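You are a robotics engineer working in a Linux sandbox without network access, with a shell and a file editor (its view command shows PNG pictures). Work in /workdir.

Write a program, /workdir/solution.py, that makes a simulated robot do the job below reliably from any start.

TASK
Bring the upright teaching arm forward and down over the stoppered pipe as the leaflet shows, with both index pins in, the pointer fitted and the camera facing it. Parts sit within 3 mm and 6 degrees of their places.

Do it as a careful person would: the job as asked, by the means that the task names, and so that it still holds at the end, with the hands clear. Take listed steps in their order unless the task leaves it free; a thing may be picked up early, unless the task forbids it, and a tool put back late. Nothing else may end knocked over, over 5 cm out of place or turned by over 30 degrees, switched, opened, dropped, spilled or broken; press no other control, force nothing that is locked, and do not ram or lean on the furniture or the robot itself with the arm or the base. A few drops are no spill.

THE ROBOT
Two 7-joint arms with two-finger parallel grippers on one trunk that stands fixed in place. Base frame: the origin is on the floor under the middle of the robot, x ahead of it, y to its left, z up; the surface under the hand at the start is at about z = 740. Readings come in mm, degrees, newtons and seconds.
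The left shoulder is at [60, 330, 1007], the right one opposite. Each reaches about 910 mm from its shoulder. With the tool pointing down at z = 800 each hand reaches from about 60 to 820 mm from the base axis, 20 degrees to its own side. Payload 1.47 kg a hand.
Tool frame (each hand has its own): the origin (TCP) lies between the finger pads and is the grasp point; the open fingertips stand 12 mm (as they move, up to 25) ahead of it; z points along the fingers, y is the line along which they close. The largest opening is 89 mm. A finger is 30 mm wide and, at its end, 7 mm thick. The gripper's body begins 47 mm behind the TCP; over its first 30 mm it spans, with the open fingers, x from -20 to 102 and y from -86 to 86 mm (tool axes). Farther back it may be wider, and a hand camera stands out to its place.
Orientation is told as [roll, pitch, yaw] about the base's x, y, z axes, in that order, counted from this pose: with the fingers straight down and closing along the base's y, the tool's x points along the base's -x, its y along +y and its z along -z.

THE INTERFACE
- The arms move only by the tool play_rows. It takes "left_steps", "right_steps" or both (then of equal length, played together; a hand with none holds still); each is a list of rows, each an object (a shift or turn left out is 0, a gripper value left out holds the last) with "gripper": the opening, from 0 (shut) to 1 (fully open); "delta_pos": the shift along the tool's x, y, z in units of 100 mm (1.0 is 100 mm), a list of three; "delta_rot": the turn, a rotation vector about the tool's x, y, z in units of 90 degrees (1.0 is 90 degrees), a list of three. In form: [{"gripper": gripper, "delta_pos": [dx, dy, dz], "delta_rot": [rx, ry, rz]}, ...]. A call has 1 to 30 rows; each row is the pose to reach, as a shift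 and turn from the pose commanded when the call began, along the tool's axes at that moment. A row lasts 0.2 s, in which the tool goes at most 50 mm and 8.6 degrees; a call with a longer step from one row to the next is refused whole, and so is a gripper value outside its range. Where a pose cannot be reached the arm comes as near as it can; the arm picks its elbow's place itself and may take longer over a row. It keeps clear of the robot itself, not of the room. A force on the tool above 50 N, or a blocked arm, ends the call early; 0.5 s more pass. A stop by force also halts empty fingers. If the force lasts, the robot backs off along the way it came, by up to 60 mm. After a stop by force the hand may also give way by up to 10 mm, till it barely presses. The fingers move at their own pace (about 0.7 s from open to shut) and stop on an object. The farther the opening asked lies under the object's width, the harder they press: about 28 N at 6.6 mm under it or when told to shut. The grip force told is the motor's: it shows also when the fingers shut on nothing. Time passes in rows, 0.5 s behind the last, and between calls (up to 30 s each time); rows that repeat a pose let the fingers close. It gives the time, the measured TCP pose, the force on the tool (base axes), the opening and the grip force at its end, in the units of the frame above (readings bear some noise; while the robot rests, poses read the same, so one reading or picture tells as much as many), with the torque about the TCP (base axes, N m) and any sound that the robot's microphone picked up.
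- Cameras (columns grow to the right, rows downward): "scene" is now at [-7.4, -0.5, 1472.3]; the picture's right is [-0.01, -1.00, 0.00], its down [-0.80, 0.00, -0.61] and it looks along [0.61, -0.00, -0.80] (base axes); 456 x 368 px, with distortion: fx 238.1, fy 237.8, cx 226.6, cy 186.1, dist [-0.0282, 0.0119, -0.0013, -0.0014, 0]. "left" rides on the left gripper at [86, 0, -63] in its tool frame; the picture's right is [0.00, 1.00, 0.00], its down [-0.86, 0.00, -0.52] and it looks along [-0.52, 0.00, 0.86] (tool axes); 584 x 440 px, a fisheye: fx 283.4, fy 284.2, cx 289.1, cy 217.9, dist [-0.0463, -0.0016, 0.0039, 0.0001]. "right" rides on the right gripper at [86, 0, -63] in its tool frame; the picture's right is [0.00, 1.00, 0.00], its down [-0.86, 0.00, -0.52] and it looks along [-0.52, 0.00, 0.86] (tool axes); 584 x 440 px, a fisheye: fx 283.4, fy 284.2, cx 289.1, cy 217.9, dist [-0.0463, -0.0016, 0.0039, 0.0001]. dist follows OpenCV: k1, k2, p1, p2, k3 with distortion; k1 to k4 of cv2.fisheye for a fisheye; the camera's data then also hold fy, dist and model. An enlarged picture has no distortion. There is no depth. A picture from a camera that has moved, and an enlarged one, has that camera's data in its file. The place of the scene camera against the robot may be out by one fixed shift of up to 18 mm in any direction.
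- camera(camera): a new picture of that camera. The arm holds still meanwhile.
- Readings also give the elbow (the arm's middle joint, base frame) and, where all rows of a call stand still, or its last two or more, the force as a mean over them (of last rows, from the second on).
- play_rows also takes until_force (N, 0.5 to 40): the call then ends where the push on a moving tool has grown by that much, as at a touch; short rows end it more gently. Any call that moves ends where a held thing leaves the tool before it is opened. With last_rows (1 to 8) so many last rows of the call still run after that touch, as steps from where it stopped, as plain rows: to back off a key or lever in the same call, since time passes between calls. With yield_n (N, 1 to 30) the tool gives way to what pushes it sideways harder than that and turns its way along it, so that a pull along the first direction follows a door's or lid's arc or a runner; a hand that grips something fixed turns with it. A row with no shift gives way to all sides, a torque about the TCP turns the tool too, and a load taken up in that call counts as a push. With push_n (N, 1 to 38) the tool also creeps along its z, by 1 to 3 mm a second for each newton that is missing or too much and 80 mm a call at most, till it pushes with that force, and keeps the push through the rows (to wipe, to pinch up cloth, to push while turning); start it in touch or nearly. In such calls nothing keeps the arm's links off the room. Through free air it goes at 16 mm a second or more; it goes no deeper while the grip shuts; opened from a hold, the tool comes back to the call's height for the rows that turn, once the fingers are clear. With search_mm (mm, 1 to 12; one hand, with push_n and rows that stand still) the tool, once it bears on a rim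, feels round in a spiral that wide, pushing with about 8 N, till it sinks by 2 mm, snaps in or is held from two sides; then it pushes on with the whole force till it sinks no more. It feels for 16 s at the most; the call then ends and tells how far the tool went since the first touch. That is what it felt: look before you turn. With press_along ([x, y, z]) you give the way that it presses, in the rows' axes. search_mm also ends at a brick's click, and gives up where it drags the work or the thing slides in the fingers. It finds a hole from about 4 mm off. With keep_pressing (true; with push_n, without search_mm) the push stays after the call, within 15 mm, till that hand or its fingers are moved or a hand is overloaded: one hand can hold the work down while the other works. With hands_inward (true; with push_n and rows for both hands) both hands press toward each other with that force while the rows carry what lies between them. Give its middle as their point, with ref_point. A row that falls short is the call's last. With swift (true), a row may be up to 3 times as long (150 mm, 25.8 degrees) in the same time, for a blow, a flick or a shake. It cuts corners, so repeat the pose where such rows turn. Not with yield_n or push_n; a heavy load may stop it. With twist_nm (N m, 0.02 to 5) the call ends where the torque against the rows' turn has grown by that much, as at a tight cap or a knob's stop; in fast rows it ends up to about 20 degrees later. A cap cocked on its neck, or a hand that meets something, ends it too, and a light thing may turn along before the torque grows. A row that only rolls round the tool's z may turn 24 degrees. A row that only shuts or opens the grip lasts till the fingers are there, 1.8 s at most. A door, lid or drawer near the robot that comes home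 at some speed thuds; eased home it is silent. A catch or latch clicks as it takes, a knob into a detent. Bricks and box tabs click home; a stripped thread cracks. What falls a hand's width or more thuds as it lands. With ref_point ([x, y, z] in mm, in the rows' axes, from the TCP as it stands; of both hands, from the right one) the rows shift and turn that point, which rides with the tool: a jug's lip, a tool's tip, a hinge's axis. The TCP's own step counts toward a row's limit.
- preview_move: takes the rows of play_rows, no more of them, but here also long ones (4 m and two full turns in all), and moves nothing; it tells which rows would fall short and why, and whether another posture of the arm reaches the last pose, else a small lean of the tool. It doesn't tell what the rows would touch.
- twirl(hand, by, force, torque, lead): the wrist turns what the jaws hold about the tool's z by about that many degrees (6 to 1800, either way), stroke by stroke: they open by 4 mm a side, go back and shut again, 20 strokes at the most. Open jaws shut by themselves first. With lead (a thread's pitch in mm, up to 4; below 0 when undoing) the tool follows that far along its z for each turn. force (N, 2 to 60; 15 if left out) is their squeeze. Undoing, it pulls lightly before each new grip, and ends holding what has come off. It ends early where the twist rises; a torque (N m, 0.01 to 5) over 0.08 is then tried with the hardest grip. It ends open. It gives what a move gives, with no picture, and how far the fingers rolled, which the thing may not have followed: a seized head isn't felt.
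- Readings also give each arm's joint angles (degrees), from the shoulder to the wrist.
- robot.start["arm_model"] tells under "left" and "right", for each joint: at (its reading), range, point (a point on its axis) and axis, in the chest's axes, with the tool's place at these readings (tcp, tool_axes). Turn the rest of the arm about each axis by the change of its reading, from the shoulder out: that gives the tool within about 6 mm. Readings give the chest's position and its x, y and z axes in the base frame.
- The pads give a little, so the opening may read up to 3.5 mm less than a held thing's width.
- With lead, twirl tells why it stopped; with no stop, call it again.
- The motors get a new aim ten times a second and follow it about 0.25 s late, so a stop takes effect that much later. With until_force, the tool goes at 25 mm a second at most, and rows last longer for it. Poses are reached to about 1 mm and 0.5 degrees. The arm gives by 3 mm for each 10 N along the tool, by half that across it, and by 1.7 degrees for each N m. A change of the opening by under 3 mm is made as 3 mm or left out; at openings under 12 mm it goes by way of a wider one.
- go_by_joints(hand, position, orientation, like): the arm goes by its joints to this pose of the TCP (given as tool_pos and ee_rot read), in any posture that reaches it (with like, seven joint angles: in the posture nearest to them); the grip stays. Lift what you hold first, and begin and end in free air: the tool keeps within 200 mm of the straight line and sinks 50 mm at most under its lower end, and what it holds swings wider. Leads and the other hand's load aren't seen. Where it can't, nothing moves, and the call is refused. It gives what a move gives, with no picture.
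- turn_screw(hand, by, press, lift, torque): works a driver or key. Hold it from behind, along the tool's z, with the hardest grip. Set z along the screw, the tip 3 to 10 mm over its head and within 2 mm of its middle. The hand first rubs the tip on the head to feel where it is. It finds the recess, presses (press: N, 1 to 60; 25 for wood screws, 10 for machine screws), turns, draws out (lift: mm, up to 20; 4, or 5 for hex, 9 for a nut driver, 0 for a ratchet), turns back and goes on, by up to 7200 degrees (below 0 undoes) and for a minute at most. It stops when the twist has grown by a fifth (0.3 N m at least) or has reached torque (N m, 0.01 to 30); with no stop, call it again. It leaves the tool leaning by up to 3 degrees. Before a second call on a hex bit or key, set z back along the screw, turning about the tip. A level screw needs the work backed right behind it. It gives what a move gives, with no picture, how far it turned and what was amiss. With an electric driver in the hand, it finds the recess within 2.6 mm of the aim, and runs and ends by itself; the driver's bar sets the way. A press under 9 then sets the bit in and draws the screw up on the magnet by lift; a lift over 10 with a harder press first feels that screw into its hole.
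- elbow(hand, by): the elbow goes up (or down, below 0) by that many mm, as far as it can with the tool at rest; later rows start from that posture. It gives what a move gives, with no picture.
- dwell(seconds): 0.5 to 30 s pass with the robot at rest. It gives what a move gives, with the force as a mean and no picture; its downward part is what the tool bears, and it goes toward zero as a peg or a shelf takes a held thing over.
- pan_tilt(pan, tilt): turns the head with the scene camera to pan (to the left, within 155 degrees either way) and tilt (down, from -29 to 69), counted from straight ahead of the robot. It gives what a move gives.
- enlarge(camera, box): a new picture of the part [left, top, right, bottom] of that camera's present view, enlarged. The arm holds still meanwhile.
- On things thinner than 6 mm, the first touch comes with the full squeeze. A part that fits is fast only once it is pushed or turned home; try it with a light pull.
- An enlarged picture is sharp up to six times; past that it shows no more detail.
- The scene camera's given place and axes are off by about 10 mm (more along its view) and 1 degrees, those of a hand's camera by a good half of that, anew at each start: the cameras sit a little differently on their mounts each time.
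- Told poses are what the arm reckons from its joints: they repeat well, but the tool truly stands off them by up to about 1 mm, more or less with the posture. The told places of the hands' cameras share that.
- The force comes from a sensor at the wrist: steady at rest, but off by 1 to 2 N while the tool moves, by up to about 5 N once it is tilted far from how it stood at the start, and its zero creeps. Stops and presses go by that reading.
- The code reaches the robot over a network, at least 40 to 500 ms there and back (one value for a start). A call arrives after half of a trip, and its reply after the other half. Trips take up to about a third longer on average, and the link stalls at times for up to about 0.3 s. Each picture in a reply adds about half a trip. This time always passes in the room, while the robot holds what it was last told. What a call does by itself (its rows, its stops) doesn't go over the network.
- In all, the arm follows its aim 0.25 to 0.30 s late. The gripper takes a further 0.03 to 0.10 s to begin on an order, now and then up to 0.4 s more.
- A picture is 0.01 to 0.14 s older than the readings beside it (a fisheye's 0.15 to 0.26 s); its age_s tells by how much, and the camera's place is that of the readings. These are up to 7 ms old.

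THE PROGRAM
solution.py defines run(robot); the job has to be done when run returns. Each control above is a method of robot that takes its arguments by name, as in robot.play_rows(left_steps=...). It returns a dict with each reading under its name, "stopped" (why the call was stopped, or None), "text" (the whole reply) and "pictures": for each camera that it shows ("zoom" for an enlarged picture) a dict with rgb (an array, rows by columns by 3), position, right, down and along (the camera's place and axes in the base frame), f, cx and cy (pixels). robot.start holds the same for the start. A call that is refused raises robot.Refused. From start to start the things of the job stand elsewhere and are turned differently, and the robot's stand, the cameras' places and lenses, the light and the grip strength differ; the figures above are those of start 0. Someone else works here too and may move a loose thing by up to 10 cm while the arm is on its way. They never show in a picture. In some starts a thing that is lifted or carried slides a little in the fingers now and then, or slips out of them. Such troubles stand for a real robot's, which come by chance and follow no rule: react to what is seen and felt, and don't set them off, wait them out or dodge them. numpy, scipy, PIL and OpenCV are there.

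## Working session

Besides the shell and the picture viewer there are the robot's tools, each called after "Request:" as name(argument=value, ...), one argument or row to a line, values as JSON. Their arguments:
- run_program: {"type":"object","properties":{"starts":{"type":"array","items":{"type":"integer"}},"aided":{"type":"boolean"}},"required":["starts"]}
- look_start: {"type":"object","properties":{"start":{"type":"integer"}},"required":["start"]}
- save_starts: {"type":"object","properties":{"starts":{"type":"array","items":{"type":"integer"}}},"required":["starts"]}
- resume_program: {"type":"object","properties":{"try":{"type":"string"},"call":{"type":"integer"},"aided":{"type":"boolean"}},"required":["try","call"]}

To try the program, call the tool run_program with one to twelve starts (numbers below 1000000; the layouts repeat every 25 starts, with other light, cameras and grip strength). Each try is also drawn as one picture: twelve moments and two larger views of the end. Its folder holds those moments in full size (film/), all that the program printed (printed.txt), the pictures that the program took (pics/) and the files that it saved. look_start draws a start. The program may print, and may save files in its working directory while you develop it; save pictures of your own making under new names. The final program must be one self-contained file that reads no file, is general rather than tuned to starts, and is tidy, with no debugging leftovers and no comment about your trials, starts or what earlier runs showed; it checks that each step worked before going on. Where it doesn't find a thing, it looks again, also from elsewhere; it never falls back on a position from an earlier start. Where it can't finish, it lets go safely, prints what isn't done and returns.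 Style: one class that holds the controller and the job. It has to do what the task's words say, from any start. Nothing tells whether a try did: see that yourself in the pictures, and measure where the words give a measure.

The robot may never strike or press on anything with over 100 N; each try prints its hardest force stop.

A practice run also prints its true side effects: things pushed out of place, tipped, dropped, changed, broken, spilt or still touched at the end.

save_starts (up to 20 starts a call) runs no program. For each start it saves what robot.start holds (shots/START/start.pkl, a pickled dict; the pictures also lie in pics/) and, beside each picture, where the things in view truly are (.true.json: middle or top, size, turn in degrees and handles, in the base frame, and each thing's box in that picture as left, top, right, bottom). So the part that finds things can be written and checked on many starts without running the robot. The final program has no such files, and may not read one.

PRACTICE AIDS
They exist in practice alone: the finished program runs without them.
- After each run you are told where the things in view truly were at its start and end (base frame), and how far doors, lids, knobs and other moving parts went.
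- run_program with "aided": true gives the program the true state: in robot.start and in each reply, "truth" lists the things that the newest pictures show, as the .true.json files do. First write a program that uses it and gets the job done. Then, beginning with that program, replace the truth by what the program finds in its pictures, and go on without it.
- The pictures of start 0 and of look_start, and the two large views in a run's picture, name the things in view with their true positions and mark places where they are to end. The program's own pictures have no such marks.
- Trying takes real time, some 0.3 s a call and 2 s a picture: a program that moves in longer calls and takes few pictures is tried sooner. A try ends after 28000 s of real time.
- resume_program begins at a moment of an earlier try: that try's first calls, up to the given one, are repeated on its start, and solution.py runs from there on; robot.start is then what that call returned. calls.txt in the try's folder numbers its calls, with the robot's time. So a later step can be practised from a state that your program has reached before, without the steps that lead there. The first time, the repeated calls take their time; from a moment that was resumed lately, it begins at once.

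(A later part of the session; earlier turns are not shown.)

```bash
cd /workdir && cat src/d_motion.py
```

```text
class TeachingArmJob:
    """Drives both arms through the leaflet's steps. A step that goes wrong raises RuntimeError."""

    def __init__(self, robot):
        self.robot = robot
        self.troubles = (RuntimeError, robot.Refused)
        self.state = dict(robot.start)
        self.chest = pose(self.state['chest position'], np.transpose(self.state['chest axes']))
        self.aim = {hand: self.tool(hand) for hand in HANDS}  # the poses last commanded
        self.lens = {hand: robot.start['pictures'][hand] for hand in HANDS}
        self.told_eye = {hand: inv(self.tool(hand)) @ told_pose(self.lens[hand]) for hand in HANDS}
        self.eye = dict(self.told_eye)  # each hand's camera in its tool's frame, as calibrated
        self.kit, self.angles = None, np.zeros(3)
        self.lead = np.array([0, 0.7, 0])  # how far each link lags behind the hand that turns it
        self.leaflet_place, self.leaflet, self.holder = pose((160, -150, 0)), [], []
        self.barred = {hand: [] for hand in HANDS}  # postures that an arm failed to reach
        self.loose = []  # (score, kind, place) of the parts lying about
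        self.fitted = {}  # the parts in their seats, by name, with their poses against these
        self.hand = self.name = self.kind = None  # the hand at work and what it has taken
        self.held = self.source = None  # that part's pose in the tool's frame, and where it was taken

    # -------------------------------------------------------------------------------- moving

    def call(self, control, **arguments):
        reply = getattr(self.robot, control)(**arguments)
        self.state.update(reply)
        return reply

    def tool(self, hand):
        roll, pitch, yaw = self.state[hand + '_ee_rot']
        return pose(self.state[hand + '_tool_pos'],
                    turn(Z, yaw) @ turn(Y, pitch) @ turn(X, roll) @ DOWN)

    def joints(self, hand):
        return np.array(self.state[hand + '_joint angles'], float)

    def opening(self):
        return self.state[self.hand + '_opening']

    def drive(self, path, opening=None, **options):
        """Plays poses as rows of the working hand. Tells why it was stopped, or None."""
        hand = self.hand
        for first in range(0, len(path), 21):
            goals, rows = path[first:first + 21], []
            for goal in goals:
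                change = inv(self.aim[hand]) @ goal
                spin = Rotation.from_matrix(change[:3, :3]).as_rotvec(degrees=True)
                rows.append(dict(delta_pos=(change[:3, 3] / 100).tolist(), delta_rot=(spin / 90).tolist()))
                if opening is not None:
                    rows[-1]['gripper'] = min(opening / WIDEST, 1.0)
            stopped = self.call('play_rows', **{hand + '_steps': rows}, **options)['stopped']
            self.aim[hand], tool = goals[-1], self.tool(hand)
            distance, angle = apart(goals[-1], tool)
            if stopped or distance > 4 or angle > 2.5 or 'push_n' in options:
                nearest = min(goals, key=lambda goal: sum(apart(goal, tool)))
                self.aim[hand] = pose(tool[:3, 3], nearest[:3, :3]) if apart(nearest, tool)[1] < 1 else tool
                self.check_grip()
                return stopped or 'the arm fell short'
            self.check_grip()
        return None

    def slide(self, goal, step=15.0, **options):
        """Goes straight to a pose. Tells why it was stopped, or None."""
        return self.drive(sweep(self.aim[self.hand], goal, step) + [goal], **options)

    def shift(self, way, step=15.0, **options):
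        return self.slide(pose(way) @ self.aim[self.hand], step, **options)

    def set_fingers(self, opening):
        self.call('play_rows', **{self.hand + '_steps': [dict(gripper=min(opening / WIDEST, 1.0))]})

    def close_on(self, width):
        """Shuts the fingers gently, and tells whether they hold something this wide."""
        self.set_fingers(width + 5)
        self.set_fingers(0)
        return abs(self.opening() - width + 0.5) < 3.5

    def check_grip(self):
        if self.held is not None and self.opening() < 12:
            self.held = None
            raise RuntimeError(f'the {self.kind} slipped out of the fingers')

    def go_by_joints(self, goal, like):
        orientation = Rotation.from_matrix(goal[:3, :3] @ DOWN).as_euler('xyz', degrees=True)
        try:
            stopped = self.call('go_by_joints', hand=self.hand, position=goal[:3, 3].tolist(),
                                orientation=orientation.tolist(), like=[float(a) for a in like])['stopped']
        except self.robot.Refused as refusal:
            stopped = refusal
        self.aim[self.hand] = self.tool(self.hand) if stopped else goal
        self.check_grip()
        if stopped:
            self.barred[self.hand].append(like)
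            raise RuntimeError(f'the {self.hand} hand did not arrive: {stopped}')

    def travel(self, route, opening=None):
        """Takes the working hand along a route, sets its fingers and lets it come to rest for pictures."""
        hand, (goal, corners, _) = self.hand, route
        postures = np.vstack([np.linspace(a, b, int(abs((b - a) * LEVERS).max() / 500) + 2)[1:]
                              for a, b in zip(corners, corners[1:])])
        for tool, posture in zip([*self.chain(hand, postures)[0][:-1], goal], postures):
            self.go_by_joints(tool, posture)
        if opening is not None and abs(opening - self.opening()) > 1.5:
            self.set_fingers(opening)
        else:
            self.call('dwell', seconds=0.5)

    def park(self):
        """Takes the working hand aside."""
        hand, points = self.hand, self.hull(self.opening(), self.kind, self.held)
        route = self.route(hand, self.joints(hand), [PARKED[hand]], points, self.obstacles(hand))
        if route is None:
            raise RuntimeError(f'there is no clear way out for the {hand} hand')
        self.travel(route)

    def use(self, hand):
        if self.hand not in (None, hand):
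            self.park()
        self.hand = hand

    # ------------------------------------------------------------------------------ planning

    def chain(self, hand, postures):
        """For rows of joint angles: the tool's pose, a point on each joint's axis, and that axis."""
        model = self.state['arm_model'][hand]
        frames, points, lines = np.tile(self.chest, (len(postures), 1, 1)), [], []
        axes, origin = frames[:, :3, :3], frames[:, :3, 3]
        for point, axis, angles in zip(model['point'], model['axis'], (postures - model['at']).T):
            points.append(origin + axes @ point)
            lines.append(axes @ axis)
            axes[:] = axes @ Rotation.from_rotvec(np.outer(angles, axis), degrees=True).as_matrix()
            origin[:] = points[-1] - axes @ point
        tools = frames @ pose(model['tcp'], np.transpose(model['tool_axes']))
        return tools, np.stack(points, 1), np.stack(lines, 1)

    def solve(self, hand, postures, goal, rounds, locked=()):
        """Takes rows of joint angles to a pose of the tool by least steps, as the robot does.

        Gives them, and which of them got there.
        """
        for _ in range(rounds):
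            tools, points, lines = self.chain(hand, postures)
            slopes = np.dstack([np.cross(lines, tools[:, None, :3, 3] - points) / 300, lines])
            slopes[:, locked] = 0
            spins = Rotation.from_matrix(goal[:3, :3] @ tools[:, :3, :3].swapaxes(1, 2)).as_rotvec()
            misses = np.c_[(goal - tools)[:, :3, 3] / 300, spins]
            steps = np.degrees(slopes @ np.linalg.solve(
                slopes.swapaxes(1, 2) @ slopes + 1e-4 * np.eye(6), misses[..., None]))[..., 0]
            postures = postures + steps * 30 / np.maximum(abs(steps).max(1, keepdims=True), 30)
        return postures, norm(misses, axis=1) < 0.01

    def links(self, hand, postures):
        """For rows of joint angles: the tool's pose, and points along the middle of forearm and wrist."""
        tools, points, _ = self.chain(hand, postures)
        forearm = np.linspace(points[:, 3], points[:, 5], 8, axis=1)
        wrist = tools[:, None, :3, 3] - tools[:, None, :3, 2] * [[195], [260]]
        return tools, np.hstack([forearm, wrist])

    def shoulder(self, hand):
        return apply(self.chest, self.state['arm_model'][hand]['point'][0])

    def spare(self, hand, tool):
        """How much of the arm's length is to spare with the tool at this pose."""
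        x, y, z = apply(inv(tool), self.shoulder(hand))
        return ARM_LENGTH - np.hypot(np.hypot(x, y) - WRIST_ASIDE, z + WRIST_BEHIND)

    def postures(self, hand, goals, bodies):
        """The postures at the first goal from which the tool can go straight on through the others.

        Each comes with its cost and with the posture at the last goal.
        """
        if any(self.spare(hand, goal) < 0 for goal in goals):
            return []
        seeds = [(30 - elbow, 25, elbow, 100, wrist, 60, roll) for elbow, wrist, roll
                 in product(range(-55, 40, 15), (-100, 0, 100), (-120, 0, 120))]
        first, there = self.solve(hand, np.array(seeds, float), goals[0], 14, [2])
        first = (first[there] + 180) % 360 - 180
        first = first[((first > JOINT_LIMITS[0]) & (first < JOINT_LIMITS[1])).all(1)]
        if not len(first):
            return []
        stages, good = [first[np.unique(first[:, 2:5:2].round(-1), axis=0, return_index=True)[1]]], True
        for goal in (t for a, b in zip(goals, goals[1:]) for t in sweep(a, b)):
            stage, there = self.solve(hand, stages[-1], goal, 3)
            good &= there & (abs(stage - stages[-1]).max(1) < 20)
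            stages.append(stage)
        options = []
        for way in np.stack(stages, 1)[np.broadcast_to(good, len(stages[0]))]:
            margins = np.minimum(way - JOINT_LIMITS[0], JOINT_LIMITS[1] - way).min(0)
            room = clearance(self.links(hand, way)[1], bodies, 90)
            if margins.min() > 0 and room > LINK_RADIUS + 5:
                cost = np.maximum(25 - margins, 0).sum() + abs(way[0, 2] + 10) / 3 - 2 * room
                options.append((cost, way[0], way[-1]))
        return options

    def scenery(self, angles=None, but=()):
        """Shapes of the kit with what is fitted to it, and of the leaflet."""
        angles = self.angles if angles is None else angles
        return kit_shapes(self.kit, angles) + self.leaflet + self.fitted_shapes(self.kit, angles, but)

    def fitted_shapes(self, kit, angles, but=()):
        return [(corners, None) for name, off in self.fitted.items() if name not in but
                for corners, _ in moved(seat_of(name, kit, angles) @ off, PARTS[SEATS[name][0]]['shapes'])]

    def obstacles(self, hand, but=None, angles=None):
        """All that a hand has to keep clear of, but for a loose part's place or a fitted part's name."""
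        shapes = self.scenery(angles, [but] if isinstance(but, str) else ()) + self.holder
        for _, kind, place in self.loose:
            if place is not but:
                shapes += moved(place, PARTS[kind]['shapes'])
        other = HANDS[hand == 'left']
        shoulder, elbow, wrist = self.chain(other, EASY_JOINTS[None])[1][0, 1::2]
        joints = [JOINT_BALL + point for point in (shoulder * (1, 1, 0), shoulder, elbow, wrist)]
        shapes += [(np.vstack(limb), None) for limb in zip(joints, joints[1:])]
        return solids(shapes + moved(PARKED[other], HAND_BOX) + HEAD_MAST + moved(self.kit, FURNITURE))

    @staticmethod
    def hull(opening, kind=None, held=None):
        """Points on a hand and on what it holds."""
        points = [hand_points(int(opening), 22)]
        if held is not None:
            points += [apply(held, skin(box(*zip(corners.min(0), corners.max(0))), 16))
                       for corners, _ in PARTS[kind]['shapes']]
        return np.vstack(points)

    @staticmethod
    def leeway(poses, opening, bodies):
        """The room that a hand has at these poses; the pads, being known best, count 6 mm more."""
        points = hand_points(int(opening), 6)
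        pads, rest = (clearance(np.array([apply(t, part) for t in poses]), bodies, 16)
                      for part in (points[points[:, 2] > 5], points[points[:, 2] <= 5]))
        return min(pads + 6, rest) if pads > 1 else 0

    def exits(self, hand, posture):
        """Ways from a posture out into free air, each a list of postures."""
        start = self.chain(hand, posture[None])[0][0]
        x, y, z = apply(inv(self.kit), start[:3, 3])
        high, front, side = max(z + 20, 150), min(x - 20, -190), max(y, 220) if y > -60 else min(y, -400)
        inward = unit((self.shoulder(hand) - start[:3, 3]) * (1, 1, 0))
        low, top = np.minimum(JOINT_LIMITS[0], posture) - 3, np.maximum(JOINT_LIMITS[1], posture) + 3
        ways = [[posture]]
        for places in ([(x, y, high)], [(front, y, z)], [(x, y, high), (front, y, high)],
                       [(x, y, high + 110)], [(x, y, high + 110), (front, y, high + 110)],
                       [(x, side, high)], [(x, side, high), (front, side, high)], [(x, y, high) + 120 * inward]):
            way = [posture]
            for place in apply(self.kit, places):
                goal = pose(place, start[:3, :3])
                goal = pose(inward * 1.2 * max(5 - self.spare(hand, goal), 0)) @ goal
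                (station,), (there,) = self.solve(hand, way[-1][None], goal, 5)
                if there and (station > low).all() and (station < top).all():
                    way.append(station)
            if len(way) > len(places):
                ways.append(way)
        return ways

    def route(self, hand, joints, goals, points, bodies):
        """A clear way from a posture to the first goal, from which the tool can go on through the others.

        Gives that goal, the postures on the way to it and the posture at the last goal; or None.
        """
        options = self.postures(hand, goals, bodies)
        options.sort(key=lambda option: option[0] + length([joints, option[1]]) / 40)
        (start,), arm = self.links(hand, joints[None])
        ends = [(t[:3, 3], clearance(apply(t, points), bodies) - 2) for t in (start, goals[0])]
        arm_room = clearance(arm, bodies, 80) - 2

        def clear(corners, wanted):
            postures = np.vstack([np.linspace(a, b, int(length([a, b]) / 16) + 2)
                                  for a, b in zip(corners, corners[1:] or corners)])
            if any(norm((postures[1:] - barred) * LEVERS, axis=1).min() < 20 for barred in self.barred[hand]):
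                return False
            tools, links = self.links(hand, postures)
            clouds = points @ tools[:, :3, :3].swapaxes(1, 2) + tools[:, None, :3, 3]
            needs = np.min([np.where(norm(tools[:, :3, 3] - end, axis=1) < 70, min(room, wanted), wanted)
                            for end, room in ends], 0)
            away = np.min([norm((tools[:, :3, 3] - end)[:, :2], axis=1) for end, _ in ends], 0) > 90
            return (clouds[away, :, 2].min(initial=np.inf) > TABLE + 5 * wanted
                    and clearance(links, bodies, 80) > min(LINK_RADIUS + wanted / 4, arm_room)
                    and all(clearance(clouds[needs == need], bodies, need) >= need for need in set(needs) if need > 0))

        starts = self.exits(hand, joints) if options else []
        for wanted in (20, 9):
            outs = [way for way in starts if clear(way, wanted)]
            for _, first, last in options[:3]:
                ins = [way[::-1] for way in self.exits(hand, first) if clear(way, wanted)]
                for out, hub, back in sorted(product(outs, ([], [EASY_JOINTS]), ins),
                                             key=lambda ways: length(sum(ways, [])))[:60]:
                    if clear(out[-1:] + hub + back[:1], wanted):
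                        return goals[0], out + hub + back, last
        return None
```

```bash
cd /workdir && cat src/e_seeing.py
```

```text
    # -------------------------------------------------------------------------------- seeing

    def develop(self, camera, shot):
        """A picture with its camera's pose and the fingers that block its view."""
        picture = dict(shot, camera=camera, cx=shot['cx'] - 0.5, cy=shot['cy'] - 0.5,  # to pixel centres
                       soft=cv2.GaussianBlur(shot['rgb'].astype(np.float32), (0, 0), 0.6))
        if camera == 'scene':
            return dict(picture, eye=told_pose(shot), fingers=[])
        tool = self.tool(camera)
        return dict(picture, tool=tool, eye=tool @ self.eye[camera],
                    fingers=solids(moved(tool, hand_shapes(self.state[camera + '_opening']))))

    def snap(self):
        return self.develop(self.hand, self.call('camera', camera=self.hand)['pictures'][self.hand])

    def zoom(self, *spots):
        """Enlarged pictures of those spots, each a point and a size, that are in the hand's view."""
        hand, pictures = self.hand, []
        lens, eye = self.lens[hand], self.tool(hand) @ self.eye[hand]
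        for point, size in spots:
            centre = project(lens, point, eye)
            if in_view(lens, centre)[0]:
                half = np.clip(size / 2 * lens['f'] / norm(point - eye[:3, 3]), 45, 130)
                frame = np.clip([centre[0] - half, centre[0] + half], 0, lens['rgb'].shape[1::-1])
                reply = self.call('enlarge', camera=hand, box=frame.astype(int).ravel().tolist())
                pictures.append(self.develop(hand, reply['pictures']['zoom']))
        return pictures

    def look_from(self, target, heading, slant, distance):
        """Points the hand's camera at a spot of the kit's frame. Tells whether it could."""
        hand = self.hand
        axes = turn(Z, heading) @ turn(Y, 31 - slant) @ DOWN
        eye = pose(axes=axes) @ self.eye[hand]
        spot, view = apply(self.kit, target), pose(-eye[:3, 2] * distance - eye[:3, 3], axes)
        hinge = unit(np.cross(Z, self.shoulder(hand) - spot))
        points, bodies = self.hull(WIDEST), self.obstacles(hand)
        for lean in (0, 8, 16):
            goal = pose(spot, turn(hinge, lean) @ self.kit[:3, :3]) @ view
            route = (clearance(apply(goal, points), bodies) > 20
                     and self.route(hand, self.joints(hand), [goal], points, bodies))
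            if route:
                self.travel(route, WIDEST)
                return True
        return False

    def spot_kit(self, picture):
        """The kit's pose as one picture shows it, or None.

        The fit starts from the blue socket and the red turntable, and from where the kit is thought to be.
        """
        masks, best = colour_masks(picture), (0.4, None)
        guesses = [] if self.kit is None else [self.kit @ pose((0, y, 0)) for y in (0, -10, 10)]
        sockets, turntables = (
            [on_level(picture, centre, TABLE + height)[0, :2] for centre, area, _ in blobs(masks[colour])]
            for colour, height in (('blue', 23), ('red', 38)))
        for socket, rim in product(sockets, turntables):
            line = socket - rim - 28 * unit(rim - picture['eye'][:2, 3])
            yaw = np.degrees(np.arctan2(line[1], line[0]) - np.arctan2(SOCKET[1], SOCKET[0]))
            if abs(norm(line) - norm(SOCKET)) < 25 and abs(yaw) < 45:
                guesses.append(pose((*socket, TABLE), turn(Z, yaw)) @ pose((-SOCKET[0], -SOCKET[1], 0)))
        for guess in guesses:
            x, hits, marks = fit_outlines([picture], lambda x: kit_shapes(guess @ nudge(x), self.angles),
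                                          (10, 10, 10, 0.7, 0.7, 4), (12, 8, 5, 3, 2))
            best = max(best, (hits.sum() / (marks.sum() + 50), guess @ nudge(x)), key=lambda b: b[0])
        return best[1]

    def find_kit(self):
        """Finds the kit roughly, and then the leaflet behind it, with the head's camera."""
        for pan, tilt in ((0, 50), (15, 45), (-15, 45), (40, 50), (-40, 50), (0, 62)):
            self.call('pan_tilt', pan=pan, tilt=tilt)
            reply = self.call('enlarge', camera='scene', box=[130, 90, 330, 270])
            picture = self.develop('scene', reply['pictures']['zoom'])
            seen = self.spot_kit(picture)
            if seen is not None:
                self.kit = levelled(seen)
                picture['eye'] = self.kit @ inv(seen) @ picture['eye']
                return self.find_leaflet([picture], (100, 180, 12), (5, 20, 3))
        raise RuntimeError('the teaching arm was not found')

    def find_leaflet(self, pictures, reach, step):
        """Moves the leaflet, by up to a reach in x, y and yaw, to where its foot best parts it from the mat."""
        line = box((0,), np.arange(-300, 301, 12), (0,))
        marks = np.vstack([line + across for across in ((3, 0, 6), (12, 0, 22), (-5, 0, 0))])
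        signs = np.where((marks[:, 2] > 0) & (abs(marks[:, 1]) < 210), -1, 1)
        places = [self.leaflet_place @ pose((x, y, 0), turn(Z, yaw))
                  for x, y, yaw in product(*(np.arange(-r, r + 1, s) for r, s in zip(reach, step)))]
        points, scores = np.vstack([apply(self.kit @ place, marks) for place in places]), 0
        self.leaflet = []
        for picture in pictures:
            votes = (colour_masks(picture)['mat'] * 2 - 1) * self.open_view(picture, 0)
            pixels = project(picture, points)
            seen = in_view(picture, pixels)
            columns, rows = (pixels * seen[:, None]).round().astype(int).T
            scores += (votes[rows, columns] * seen).reshape(len(places), -1) @ signs
        if scores.max() > 20:
            self.leaflet_place = places[scores.argmax()]
        self.leaflet = moved(self.kit @ self.leaflet_place, LEAFLET)

    def calibrate(self):
        """Fits the kit's pose and both hand cameras' mounts to pictures from several sides."""
        ring, disc, pictures = (20, -190, 15), (-22, 0, 85), []
        views = {'right': [((0, -150, 40), 0, 45, 400), ((0, -60, 110), 0, 80, 330), (disc, 0, 75, 200),
                           (ring, -70, 31, 165), ((0, -170, 20), -180, 15, 270), (ring, -250, 31, 165),
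                           ((0, -150, 40), -270, 45, 330)],
                 'left': [((0, -70, 60), 5, 45, 400), ((0, -60, 110), 15, 75, 330), (disc, 15, 50, 200),
                          (ring, 70, 31, 165), ((0, -170, 12), 170, 15, 260), (ring, 250, 31, 165),
                          ((0, -20, 50), 275, 40, 370)]}
        for hand in views:
            self.use(hand)
            for view in views[hand]:
                if not self.look_from(*view):
                    continue
                if view[0] in (ring, disc):
                    pictures += self.zoom((apply(self.kit, view[0]), 150))
                    continue
                picture = self.snap()
                seen = self.spot_kit(picture)
                if seen is not None:
                    pictures.append(dict(picture, seen=seen))
                    self.reconcile(pictures)
            if sum(picture['camera'] == hand and 'seen' in picture for picture in pictures) < 2:
                raise RuntimeError(f'the {hand} hand did not get a good look at the teaching arm')
        if self.reconcile(pictures, (5, 3, 2, 1.5, 1)) < 0.5:
            raise RuntimeError('the pictures do not agree on where the teaching arm is')
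        pictures = [dict(p, eye=p['tool'] @ self.eye[p['camera']]) for p in pictures]
        self.find_leaflet(pictures, (15, 200, 6), (5, 20, 3))
        self.find_leaflet(pictures, (6, 20, 3), (2, 4, 1))
        self.survey(*pictures)

    def centring(self, hand, pictures):
        """The sideways shift of a hand's camera that puts the TCP midway between the open pads."""
        def pads(x):
            pad = box((-14.5 - x[4], 14.5 + x[4]), (45.3 + x[3], 53.3 + x[3]), (-26, 12))
            return [(pad * (1, side, 1), 'dark') for side in (1, -1)]

        views = [dict(p, fingers=[]) for p in pictures if p['camera'] == hand and 'seen' in p]
        x, _, _ = fit_outlines(views, pads, (3, 2, 3, 1, 0.5), (4, 2.5, 1.5, 0.8),
                               lambda x, _: pose(x[:3]) @ self.eye[hand])
        return (self.eye[hand] @ inv(self.told_eye[hand]))[1, 3] + x[1]

    def reconcile(self, pictures, reaches=()):
        """Finds the kit's pose and the mounts that explain where each picture shows the kit.

        With reaches it goes on to the pictures' edges, allowing for the arm's own small error in
        each, and gives the share of the kit's outlines that lies on them.
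        """
        guess, pictures = levelled(self.kit), [dict(p, slot=18 + 3 * k) for k, p in enumerate(pictures)]
        spread = np.r_[(20, 20, 1, 0, 0, 5) + (4, 4, 4, 0.5, 0.5, 0.5) * 2, np.full(3 * len(pictures), 0.4)]
        landmarks = np.vstack([box((-60, 60), (-220, 40), (PLATE,)), [(0, 0, 100)]])

        def mount_of(x, hand):
            return nudge(x[6 + 6 * HANDS.index(hand):]) @ self.told_eye[hand]

        def eye_of(x, picture):
            return pose(x[picture['slot']:][:3]) @ picture['tool'] @ mount_of(x, picture['camera'])

        def misses(scaled):
            x = scaled * spread
            return np.concatenate([scaled] + [
                (project(p, apply(guess @ nudge(x), landmarks), eye_of(x, p))
                 - project(p, apply(p['seen'], landmarks))).ravel() for p in pictures if 'seen' in p])

        x = least_squares(misses, np.zeros(len(spread)), loss='soft_l1', f_scale=2, ftol=1e-4).x * spread
        if reaches:
            x[[7, 13]], spread[[7, 13]] = [self.centring(hand, pictures) for hand in HANDS], 0
        x, hits, marks = fit_outlines(pictures, lambda x: kit_shapes(guess @ nudge(x), self.angles),
                                      spread, reaches, eye_of, x)
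        self.kit, self.eye = guess @ nudge(x), {hand: mount_of(x, hand) for hand in HANDS}
        self.leaflet = moved(self.kit @ self.leaflet_place, LEAFLET)
        return hits.sum() / (marks.sum() + 1)

    def open_view(self, picture, height):
        """Which pixels show this height over the bench with nothing known in the way."""
        rows, columns = picture['rgb'].shape[:2]
        grid = np.dstack(np.meshgrid(np.arange(2, columns, 4), np.arange(2, rows, 4)))
        pixels = grid.reshape(-1, 2)
        points = on_level(picture, pixels, self.kit[2, 3] + height)
        free = in_view(picture, pixels) & within(apply(inv(self.kit), points), BENCH)
        for body in solids(self.scenery()) + picture['fingers']:
            free[free] = ~hidden(picture['eye'][:3, 3], points[free], body, 2, 0)
        free = free.reshape(grid.shape[:2]).astype(np.uint8)
        return cv2.resize(free, (columns, rows), interpolation=cv2.INTER_NEAREST) > 0

    def guesses(self, picture, kind, centre):
        """The odds and the poses in which a part might rest with its body at this pixel."""
        for pitch, roll, odds in PARTS[kind]['rests']:
            rest = resting(kind, pitch, roll)
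            floor, height = self.kit[2, 3], middle_of(kind, rest)[2]
            if within(apply(inv(self.kit), on_level(picture, centre, floor + PLATE + height)[0]), ON_PLATE):
                if (kind, pitch) == ('pointer', 0):
                    continue
                floor += PLATE
            x, y, _ = on_level(picture, centre, floor + height)[0]
            for yaw in range(0, 360, 360 if pitch % 180 == 0 and kind != 'camera' else 15):
                yield odds, pose((x, y, floor), turn(Z, yaw)) @ rest

    def detect(self, picture):
        """(score, kind, place) of the loose parts that a picture shows."""
        masks, found = colour_masks(picture), []
        low, high = self.open_view(picture, 15), self.open_view(picture, 85)
        origin = picture['eye'][:3, 3]
        width = max(3, round(4.5 * picture['f'] / (origin[2] - self.kit[2, 3])))
        brush = cv2.getStructuringElement(cv2.MORPH_ELLIPSE, (width | 1, width | 1))
        for mask, kinds, valid in ((masks['dark'] | masks['cyan'], ('pipe', 'camera'), low),
                                   (masks['lime'], ('stopper',), low), (masks['yellow'], ('pin',), low),
                                   (masks['red'], ('pointer',), high)):
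            mask = cv2.morphologyEx((mask & valid).astype(np.uint8), cv2.MORPH_CLOSE, brush)
            for centre, area, patch in blobs(cv2.morphologyEx(mask, cv2.MORPH_OPEN, brush)):
                size = norm(on_level(picture, centre, self.kit[2, 3] + 15) - origin) / picture['f']
                if 150 < area * size ** 2 < 3500:
                    found.append(max(((odds * likeness(picture, PARTS[kind]['shapes'], place, patch, valid), kind, place)
                                      for kind in kinds for odds, place in self.guesses(picture, kind, centre)),
                                     key=lambda guess: guess[0]))
        bodies = solids(self.scenery())
        return [(score, kind, place) for score, kind, place in found if score > 0.45
                and within(apply(inv(self.kit), place[:3, 3]), BENCH) and clearance(middle_of(kind, place), bodies) > 4]

    def survey(self, *pictures):
        """Brings the list of loose parts, and the pointer's holder, up to date with pictures."""
        self.loose = [old for old in self.loose if not self.refuted(pictures, *old[1:])]
        found = [(score - norm(place[:3, 3] - picture['eye'][:3, 3]) / 4000, kind, place, picture)
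                 for picture in pictures for score, kind, place in self.detect(picture)]
        for score, kind, place, picture in sorted(found, key=lambda guess: -guess[0]):
            middle = middle_of(kind, place)
            sight = unit(middle - picture['eye'][:3, 3])
            offs = [(old, middle_of(*old[1:]) - middle) for old in self.loose]
            rivals = [old[0] for old, off in offs
                      if norm(off) < 20 or old[1] == kind and norm(np.cross(off, sight)) < 10]
            if score > max(rivals, default=0) and not self.refuted(pictures, kind, place):
                self.forget(middle)
                self.loose.append((score, kind, place))
                if kind == 'pointer' and place[2, 2] > 0.9:
                    self.find_holder(picture, place)

    def refuted(self, pictures, kind, place):
        """Whether some picture shows the bare mat where this part's body would be."""
        points = middle_of(kind, place) + box((-4, 0, 4), (-4, 0, 4), (0,))
        for picture in pictures:
            pixels = project(picture, points)
            if in_view(picture, pixels).all() and not any(
                    hidden(picture['eye'][:3, 3], points, body, 3).any()
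                    for body in solids(self.scenery()) + picture['fingers']):
                columns, rows = pixels.round().astype(int).T
                if colour_masks(picture)['mat'][rows, columns].all():
                    return True
        return False

    def forget(self, middle):
        self.loose = [old for old in self.loose if norm(middle_of(*old[1:]) - middle) >= 20]

    def find_holder(self, picture, pointer):
        """Turns the holder about the pointer that stands in it till its top shows least of the mat."""
        top, mat = box((-18, 0, 18), range(-15, 86, 10), (28,)), colour_masks(picture)['mat']

        def bare(place):
            pixels = project(picture, apply(place, top))
            seen = in_view(picture, pixels)
            columns, rows = pixels[seen].round().astype(int).T
            return mat[rows, columns].sum() + 0.5 * (~seen).sum()

        places = [pose((*pointer[:2, 3], self.kit[2, 3]), turn(Z, yaw)) for yaw in range(0, 360, 4)]
        self.holder = moved(min(places, key=bare), HOLDER)

    def refine(self, pictures, things=(), kit_spread=KIT_FIXED, reaches=(5, 3, 1.5, 0.8), but=()):
        """Fits the kit and some things, each (kind, place, frame, spread in that frame), to pictures."""
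        def unpack(x):
            return self.kit @ nudge(x), self.angles + x[6:9], [
                frame @ nudge(x[9 + 6 * k:]) @ inv(frame) @ place
                for k, (_, place, frame, _) in enumerate(things)]

        def build(x):
            kit, angles, places = unpack(x)
            shapes = [shape for thing, place in zip(things, places)
                      for shape in moved(place, PARTS[thing[0]]['shapes'])]
            shapes += [(corners, colour if any(kit_spread) else None) for corners, colour in kit_shapes(kit, angles)]
            return shapes + self.fitted_shapes(kit, angles, but)

        x, hits, marks = fit_outlines(pictures, build, np.concatenate([kit_spread, *(t[3] for t in things)]), reaches)
        groups = [PARTS[thing[0]]['shapes'] for thing in things] + [BASE] + LINKS
        starts = np.cumsum([0] + [len(shapes) for shapes in groups[:-1]])
        return Fit(*unpack(x), np.add.reduceat(hits, starts) / (np.add.reduceat(marks, starts) + 5))
```

```bash
cd /workdir && sed -n 1,270p src/f_job.py
```

```text
    # ------------------------------------------------------------------------ picking things up

    def find(self, name):
        """The place of a loose part, looking round the bench for it if none is known."""
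        kind, _, side = SEATS[name]
        spots = [(x, y) for y in (-170, 60, -400, 290) for x in (-200, 60)]
        looks = [(hand, (x, y, 0), heading, 20, 400) for headings in ((5, -5), (70, -70)) for x, y in spots
                 for hand, heading in zip(HANDS, headings) if (y > -100) == (hand == 'left')]
        looks.sort(key=lambda look: look[0] != self.hand)
        for look in [None] + looks:
            if any(old[1] == kind for old in self.loose):
                break
            self.use(look[0] if look else self.hand)
            if look is None or self.look_from(*look[1:]):
                self.survey(self.snap())
        found = [old for old in self.loose if old[1] == kind]
        if not found:
            raise RuntimeError(f'the {kind} was not found')
        return max(found, key=lambda old: old[0] + old[2][1, 3] / (700 if side == 'left' else -700))[2]

    def grasps(self, hand, kind, place, bodies):
        """The grasps that have room, each with its opening, the handiest first."""
        upright, options = abs(place[2, 2]) > 0.9, []
        if kind == 'camera':
            lines = [min(place[:3, :2].T, key=lambda line: abs(line[2]) - 0.3 * (line @ place[:3, 0]))]
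        elif upright:
            lines = [turn(Z, yaw) @ Y for yaw in range(0, 180, 15)]
        else:
            lines = [np.cross(Z, place[:3, 2])]
        tilts = (0,) if kind == 'pin' else (0, 7, -7, 15, -15) if upright else (20, -20, 40, -40, 0)
        for line, sign, tilt in product(lines, (1, -1), tilts):
            across = sign * unit(line * (1, 1, 0))
            for play, aside in ((22, 0), (11, 0), (6, 0), (6, 4), (6, -4), (6, 8), (6, -8)):
                tool, opening = grasp_of(kind, place, across, tilt, aside), PARTS[kind]['width'] + play
                if self.spare(hand, pose(Z * 55) @ tool) < 0 or abs(middle_of(kind, inv(tool) @ place)[0]) > 22:
                    continue
                room = self.leeway([tool @ pose((0, 0, -back)) for back in (0, 30, 65)], opening, bodies)
                if room > 4:
                    cost = (4 * max(12 - room, 0) + 60 / play + abs(aside) + apart(self.aim[hand], tool)[1] / 20
                            + abs(tilt) * (2 if upright else 0.1))
                    options.append((cost, ((across, tilt, aside), opening)))
                    if room >= 12:
                        break
        return [grasp for _, grasp in sorted(options, key=lambda option: option[0])]

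    def plan_pick(self, name, place):
        """A hand, a grasp, an opening and a route, or None; if it can be, the grasp also suits the seat."""
        kind, _, first = SEATS[name]
        hands, grasps = (first, HANDS[first == 'left']), {}
        for rest, hand in product([None] + rests_of(kind), hands):
            bodies, around = self.obstacles(hand, place), self.obstacles(hand)
            if hand not in grasps:
                grasps[hand] = self.grasps(hand, kind, place, bodies)
            for grasp, opening in grasps[hand][:80]:
                tool = grasp_of(kind, place, *grasp)
                held, lifted = inv(tool) @ place, pose(Z * 55) @ tool
                placings = self.placings(hand, name, held, lifted, bodies, rest)
                route = placings and self.route(hand, self.joints(hand), [tool @ pose((0, 0, -65)), tool, lifted],
                                                self.hull(max(opening, self.state[hand + '_opening'])), around)
                if route and self.plan_placing(hand, route[2], kind, held, placings, bodies):
                    return hand, grasp, opening, route
        return None

    def examine(self, kind, place):
        """Takes a close look at a loose part and gives its exact place, or None if it is gone."""
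        middle = middle_of(kind, place)
        self.forget(middle)
        pictures = self.zoom((middle, 130))
        found = [guess for picture in pictures for guess in self.detect(picture)
                 if guess[1] == kind and norm(middle_of(kind, guess[2]) - middle) < 30]
        if not found:
            self.survey(self.snap())
            return None
        score, _, place = max(found, key=lambda guess: guess[0])
        spin = 0 if abs(place[2, 2]) > 0.99 and kind != 'camera' else 10
        lean, frame = 1.5 if kind == 'pointer' else 0.5, pose(middle_of(kind, place))
        things = [(kind, frame @ pose(axes=turn(Z, yaw)) @ inv(frame) @ place, frame, (5, 5, 0.2, lean, lean, spin))
                  for yaw in {0, -spin, spin}]
        place, = best_fit((self.refine(pictures, [thing], reaches=(7, 4, 2, 1)) for thing in things), 1).places
        self.loose.append((score, kind, place))
        return place

    def take(self, name, grasp, opening, place):
        """Feels its way to a grasp and shuts the fingers on the part."""
        kind, hover = SEATS[name][0], self.aim[self.hand]
        self.slide(grasp @ pose((0, 0, -45)))
        if self.slide(grasp, 4, until_force=6) or not self.close_on(PARTS[kind]['width']):
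            self.set_fingers(opening)
            self.slide(hover)
            raise RuntimeError(f'the fingers missed the {kind}')
        self.name, self.kind, self.source = name, kind, place
        self.held = inv(self.tool(self.hand)) @ place

    def fetch(self, name):
        """Finds a part, looks at it again from just above, and picks it up."""
        kind = SEATS[name][0]
        for _ in range(6):
            place = self.find(name)
            plan = self.plan_pick(name, place)
            if plan is None:
                self.forget(middle_of(kind, place))
                raise RuntimeError(f'the {kind} lies out of reach')
            hand, (across, tilt, aside), opening, route = plan
            self.use(hand)
            self.travel(route, opening)
            seen = self.examine(kind, place)
            if seen is None or norm(seen[:3, 3] - place[:3, 3]) > 15 or angle_between(seen[:3, 2], place[:3, 2]) > 20:
                continue
            if kind == 'camera' and apart(seen, place)[1] > 20:
                continue
            if kind == 'camera' or abs(seen[2, 2]) < 0.9:
                across = unit((seen[:3, :3] @ place[:3, :3].T @ across) * (1, 1, 0))
            grasp = grasp_of(kind, seen, across, tilt, aside)
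            if self.leeway([grasp], opening, self.obstacles(hand, seen)) < 2:
                continue
            self.forget(middle_of(kind, seen))
            self.take(name, grasp, opening, seen)
            self.shift(Z * 55, 8)
            return
        raise RuntimeError(f'the {kind} could not be picked up')

    # ------------------------------------------------------------------------ putting things in

    def free_spot(self, bodies):
        """A spot on the bench in front of the kit, with room all round and within both hands' reach."""
        spots = apply(self.kit, box((-160, -200, -240), range(-400, 120, 40), (0,)))
        bodies = [body for body in bodies if body[2][2] > self.kit[2, 3]]
        return max(spots, key=lambda spot: clearance(spot + Z * 10, bodies, 110) - abs(spot[1]) / 8)

    def placings(self, hand, name, held, start, bodies, rest):
        """Poses for a held part that leave the hand room: in its seat or, given a rest, so on the bench.

        Each comes with the way out of it, its depth, and how far short of it the hand has to let go.
        """
        (kind, depth, _), seat = SEATS[name], seat_of(name, self.kit, self.angles)
        if rest is None:
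            spins = range(0, 360, 360 if kind == 'camera' else 15)
            targets, out = [seat @ pose(axes=turn(Z, spin)) for spin in spins], seat[:3, 2]
        else:
            spot, depth, out = self.free_spot(bodies), 0, Z
            targets = [pose(spot, turn(Z, yaw)) @ rest for yaw in range(0, 360, 15)]
        options = []
        for target in targets:
            tool = target @ inv(held)
            overlook = ((tool @ self.eye[hand])[:3, 3] - target[:3, 3]) @ out - depth
            spare = self.spare(hand, pose(out * 50) @ tool)
            if tool[2, 2] > (0.1 if rest is None else -0.3) or overlook < 25 or spare < 0:
                continue
            for short in (0, 11, 12.5, 14.5, 17) if rest is None and kind == 'pin' else (0,):
                room = self.leeway([pose(out * d) @ tool for d in (short, short + 25)],
                                   PARTS[kind]['width'] + 8, bodies)
                if room > 3:
                    cost = (4 * max(14 - room, 0) + apart(start, tool)[1] / 10 + angle_between(tool[:3, 2], -Z)
                            + angle_between(target[:3, 2], seat[:3, 2]) / 3 + 6 * short + max(120 - spare, 0) / 6)
                    options.append((cost, (target, out, depth, short)))
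                    break
        return [placing for _, placing in sorted(options, key=lambda option: option[0])]

    def plan_placing(self, hand, joints, kind, held, placings, bodies):
        """The first placing that the arm can reach, and the route to just before it; or None."""
        points = self.hull(PARTS[kind]['width'], kind, held)
        for target, out, depth, short in placings[:12]:
            tool = target @ inv(held)
            goals = [pose(out * (depth + 22)) @ tool, tool, pose((out if depth else -tool[:3, 2]) * 50) @ tool]
            route = self.route(hand, joints, goals, points, bodies)
            if route:
                return (target, short), route
        return None

    def carry(self, rests):
        """Takes the held part to just before its seat or, given rests, over a place to put it down.

        Gives its goal and how far short of that the hand has to let go, or None.
        """
        hand, bodies = self.hand, self.obstacles(self.hand)
        choices = [self.placings(hand, self.name, self.held, self.aim[hand], bodies, rest)
                   for rest in rests or [None]]
        for placings in choices + [[(self.source, Z, 25, 0)]] * bool(rests):
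            plan = self.plan_placing(hand, self.joints(hand), self.kind, self.held, placings, bodies)
            if plan:
                self.travel(plan[1])
                return plan[0]
        return None

    def sight(self, name=None):
        """Measures how the part sits in the fingers and, in the same picture, where its seat is.

        Gives that seat, or None if no seat is named or the part is not made out.
        """
        kind, tool = self.kind, self.tool(self.hand)
        wide, narrow = spreads = np.array([(3, 1.5, 3, 1, 6, 1.5), (0.7, 1.5, 0.5, 1, 1.5, 1)])
        if kind == 'pin':  # its six-sided knob is held by two corners or by two flats
            roll = np.degrees(np.arctan2(self.held[1, 1], self.held[1, 0])) + 30 * (self.opening() < 17.3)
            self.held = self.held @ pose(axes=turn(Z, roll))
            spreads[:, 3 + np.argmax(abs(self.held[:3, 2]))] = 15
        place = tool @ self.held
        frame = pose(middle_of(kind, place), tool[:3, :3])
        spots, others = [(frame[:3, 3] + place[:3, 3]) / 2], []
        if name:
            spots.append(apply(seat_of(name, self.kit, self.angles), (0, 0, SEATS[name][1])))
        if name == 'stopper':
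            pipe = seat_of('pipe', self.kit, self.angles)
            others = [('pipe', pipe, pipe, (1.5, 1.5, 0.3, 0, 0, 0))]
        pictures = self.zoom((np.mean(spots, axis=0), 80 + norm(spots[0] - spots[-1])))

        def fit(slip, spread):
            thing = kind, frame @ nudge(np.array(slip)) @ inv(frame) @ place, frame, spread
            return self.refine(pictures, [thing] + others, KIT_PLAY if name else KIT_FIXED,
                               but=[other[0] for other in others])

        found = best_fit((fit(slip, wide) for slip in SLIPS), 0.62)
        if found.shares[0] < 0.4:
            return None
        if (norm(middle_of(kind, found.places[0]) - frame[:3, 3]) < 2.5
                and angle_between(found.places[0][:3, 2], place[:3, 2]) < 4):
            found = fit(SLIPS[0], narrow)
        self.held, self.angles = inv(tool) @ found.places[0], found.angles
        if name:
            return found.places[1] @ pose((0, 0, 28)) if others else seat_of(name, found.kit, found.angles)
        return None

    def put_down(self):
        """Stands the held part on a free spot of the bench, or else back where it was taken."""
        kind, placing = self.kind, self.carry(rests_of(self.kind))
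        if placing is None:
            raise RuntimeError(f'there is nowhere to put the {kind}')
        self.sight()
        tool = placing[0] @ inv(self.held)
        if not self.slide(pose(Z * 6) @ tool, 5, until_force=5):
            self.slide(pose(Z * -4) @ tool, 0.8, until_force=2.5)
        self.held = None
        self.set_fingers(self.opening() + 5)
        self.set_fingers(self.opening() + 20)
        self.shift(tool[:3, 2] * -65, 10)
        self.loose.append((1, kind, placing[0]))

    def bring(self, name):
        """Gets a part to just before its seat. Gives how far short of home the hand has to let go."""
        for _ in range(4):
            if self.held is None:
                self.fetch(name)
            placing = self.carry(None)
            if placing:
                return placing[1]
            self.put_down()
        raise RuntimeError(f'no grip on the {name} reaches its seat')

    def in_hand(self, seat):
        """The held part's pose against a seat."""
        return inv(seat) @ self.tool(self.hand) @ self.held

    def line_up(self, name):
        """Brings the held part in line with its seat, no deeper than just short of it. Gives the seat."""
        depth = SEATS[name][1]
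        for gaps in ((12,), (9, 3)):
            seat = self.sight(name)
            if seat is None:
                self.put_down()
                raise RuntimeError(f'the {name} could not be made out in the fingers')
            off = self.in_hand(seat)
            spin = EYE if name == 'camera' else spin_of(off)
            for gap in gaps:
                goal = seat @ pose((0, 0, min(depth + gap, off[2, 3])), spin)
                self.slide(goal @ inv(self.held), gap / 2)
        return seat

    def feed(self, name, short=0):
        """Feeds the held part straight into its seat and lets go.

        Pins and pointer have tapered tips and are only pushed; the rest feel for the hole if they catch.
```

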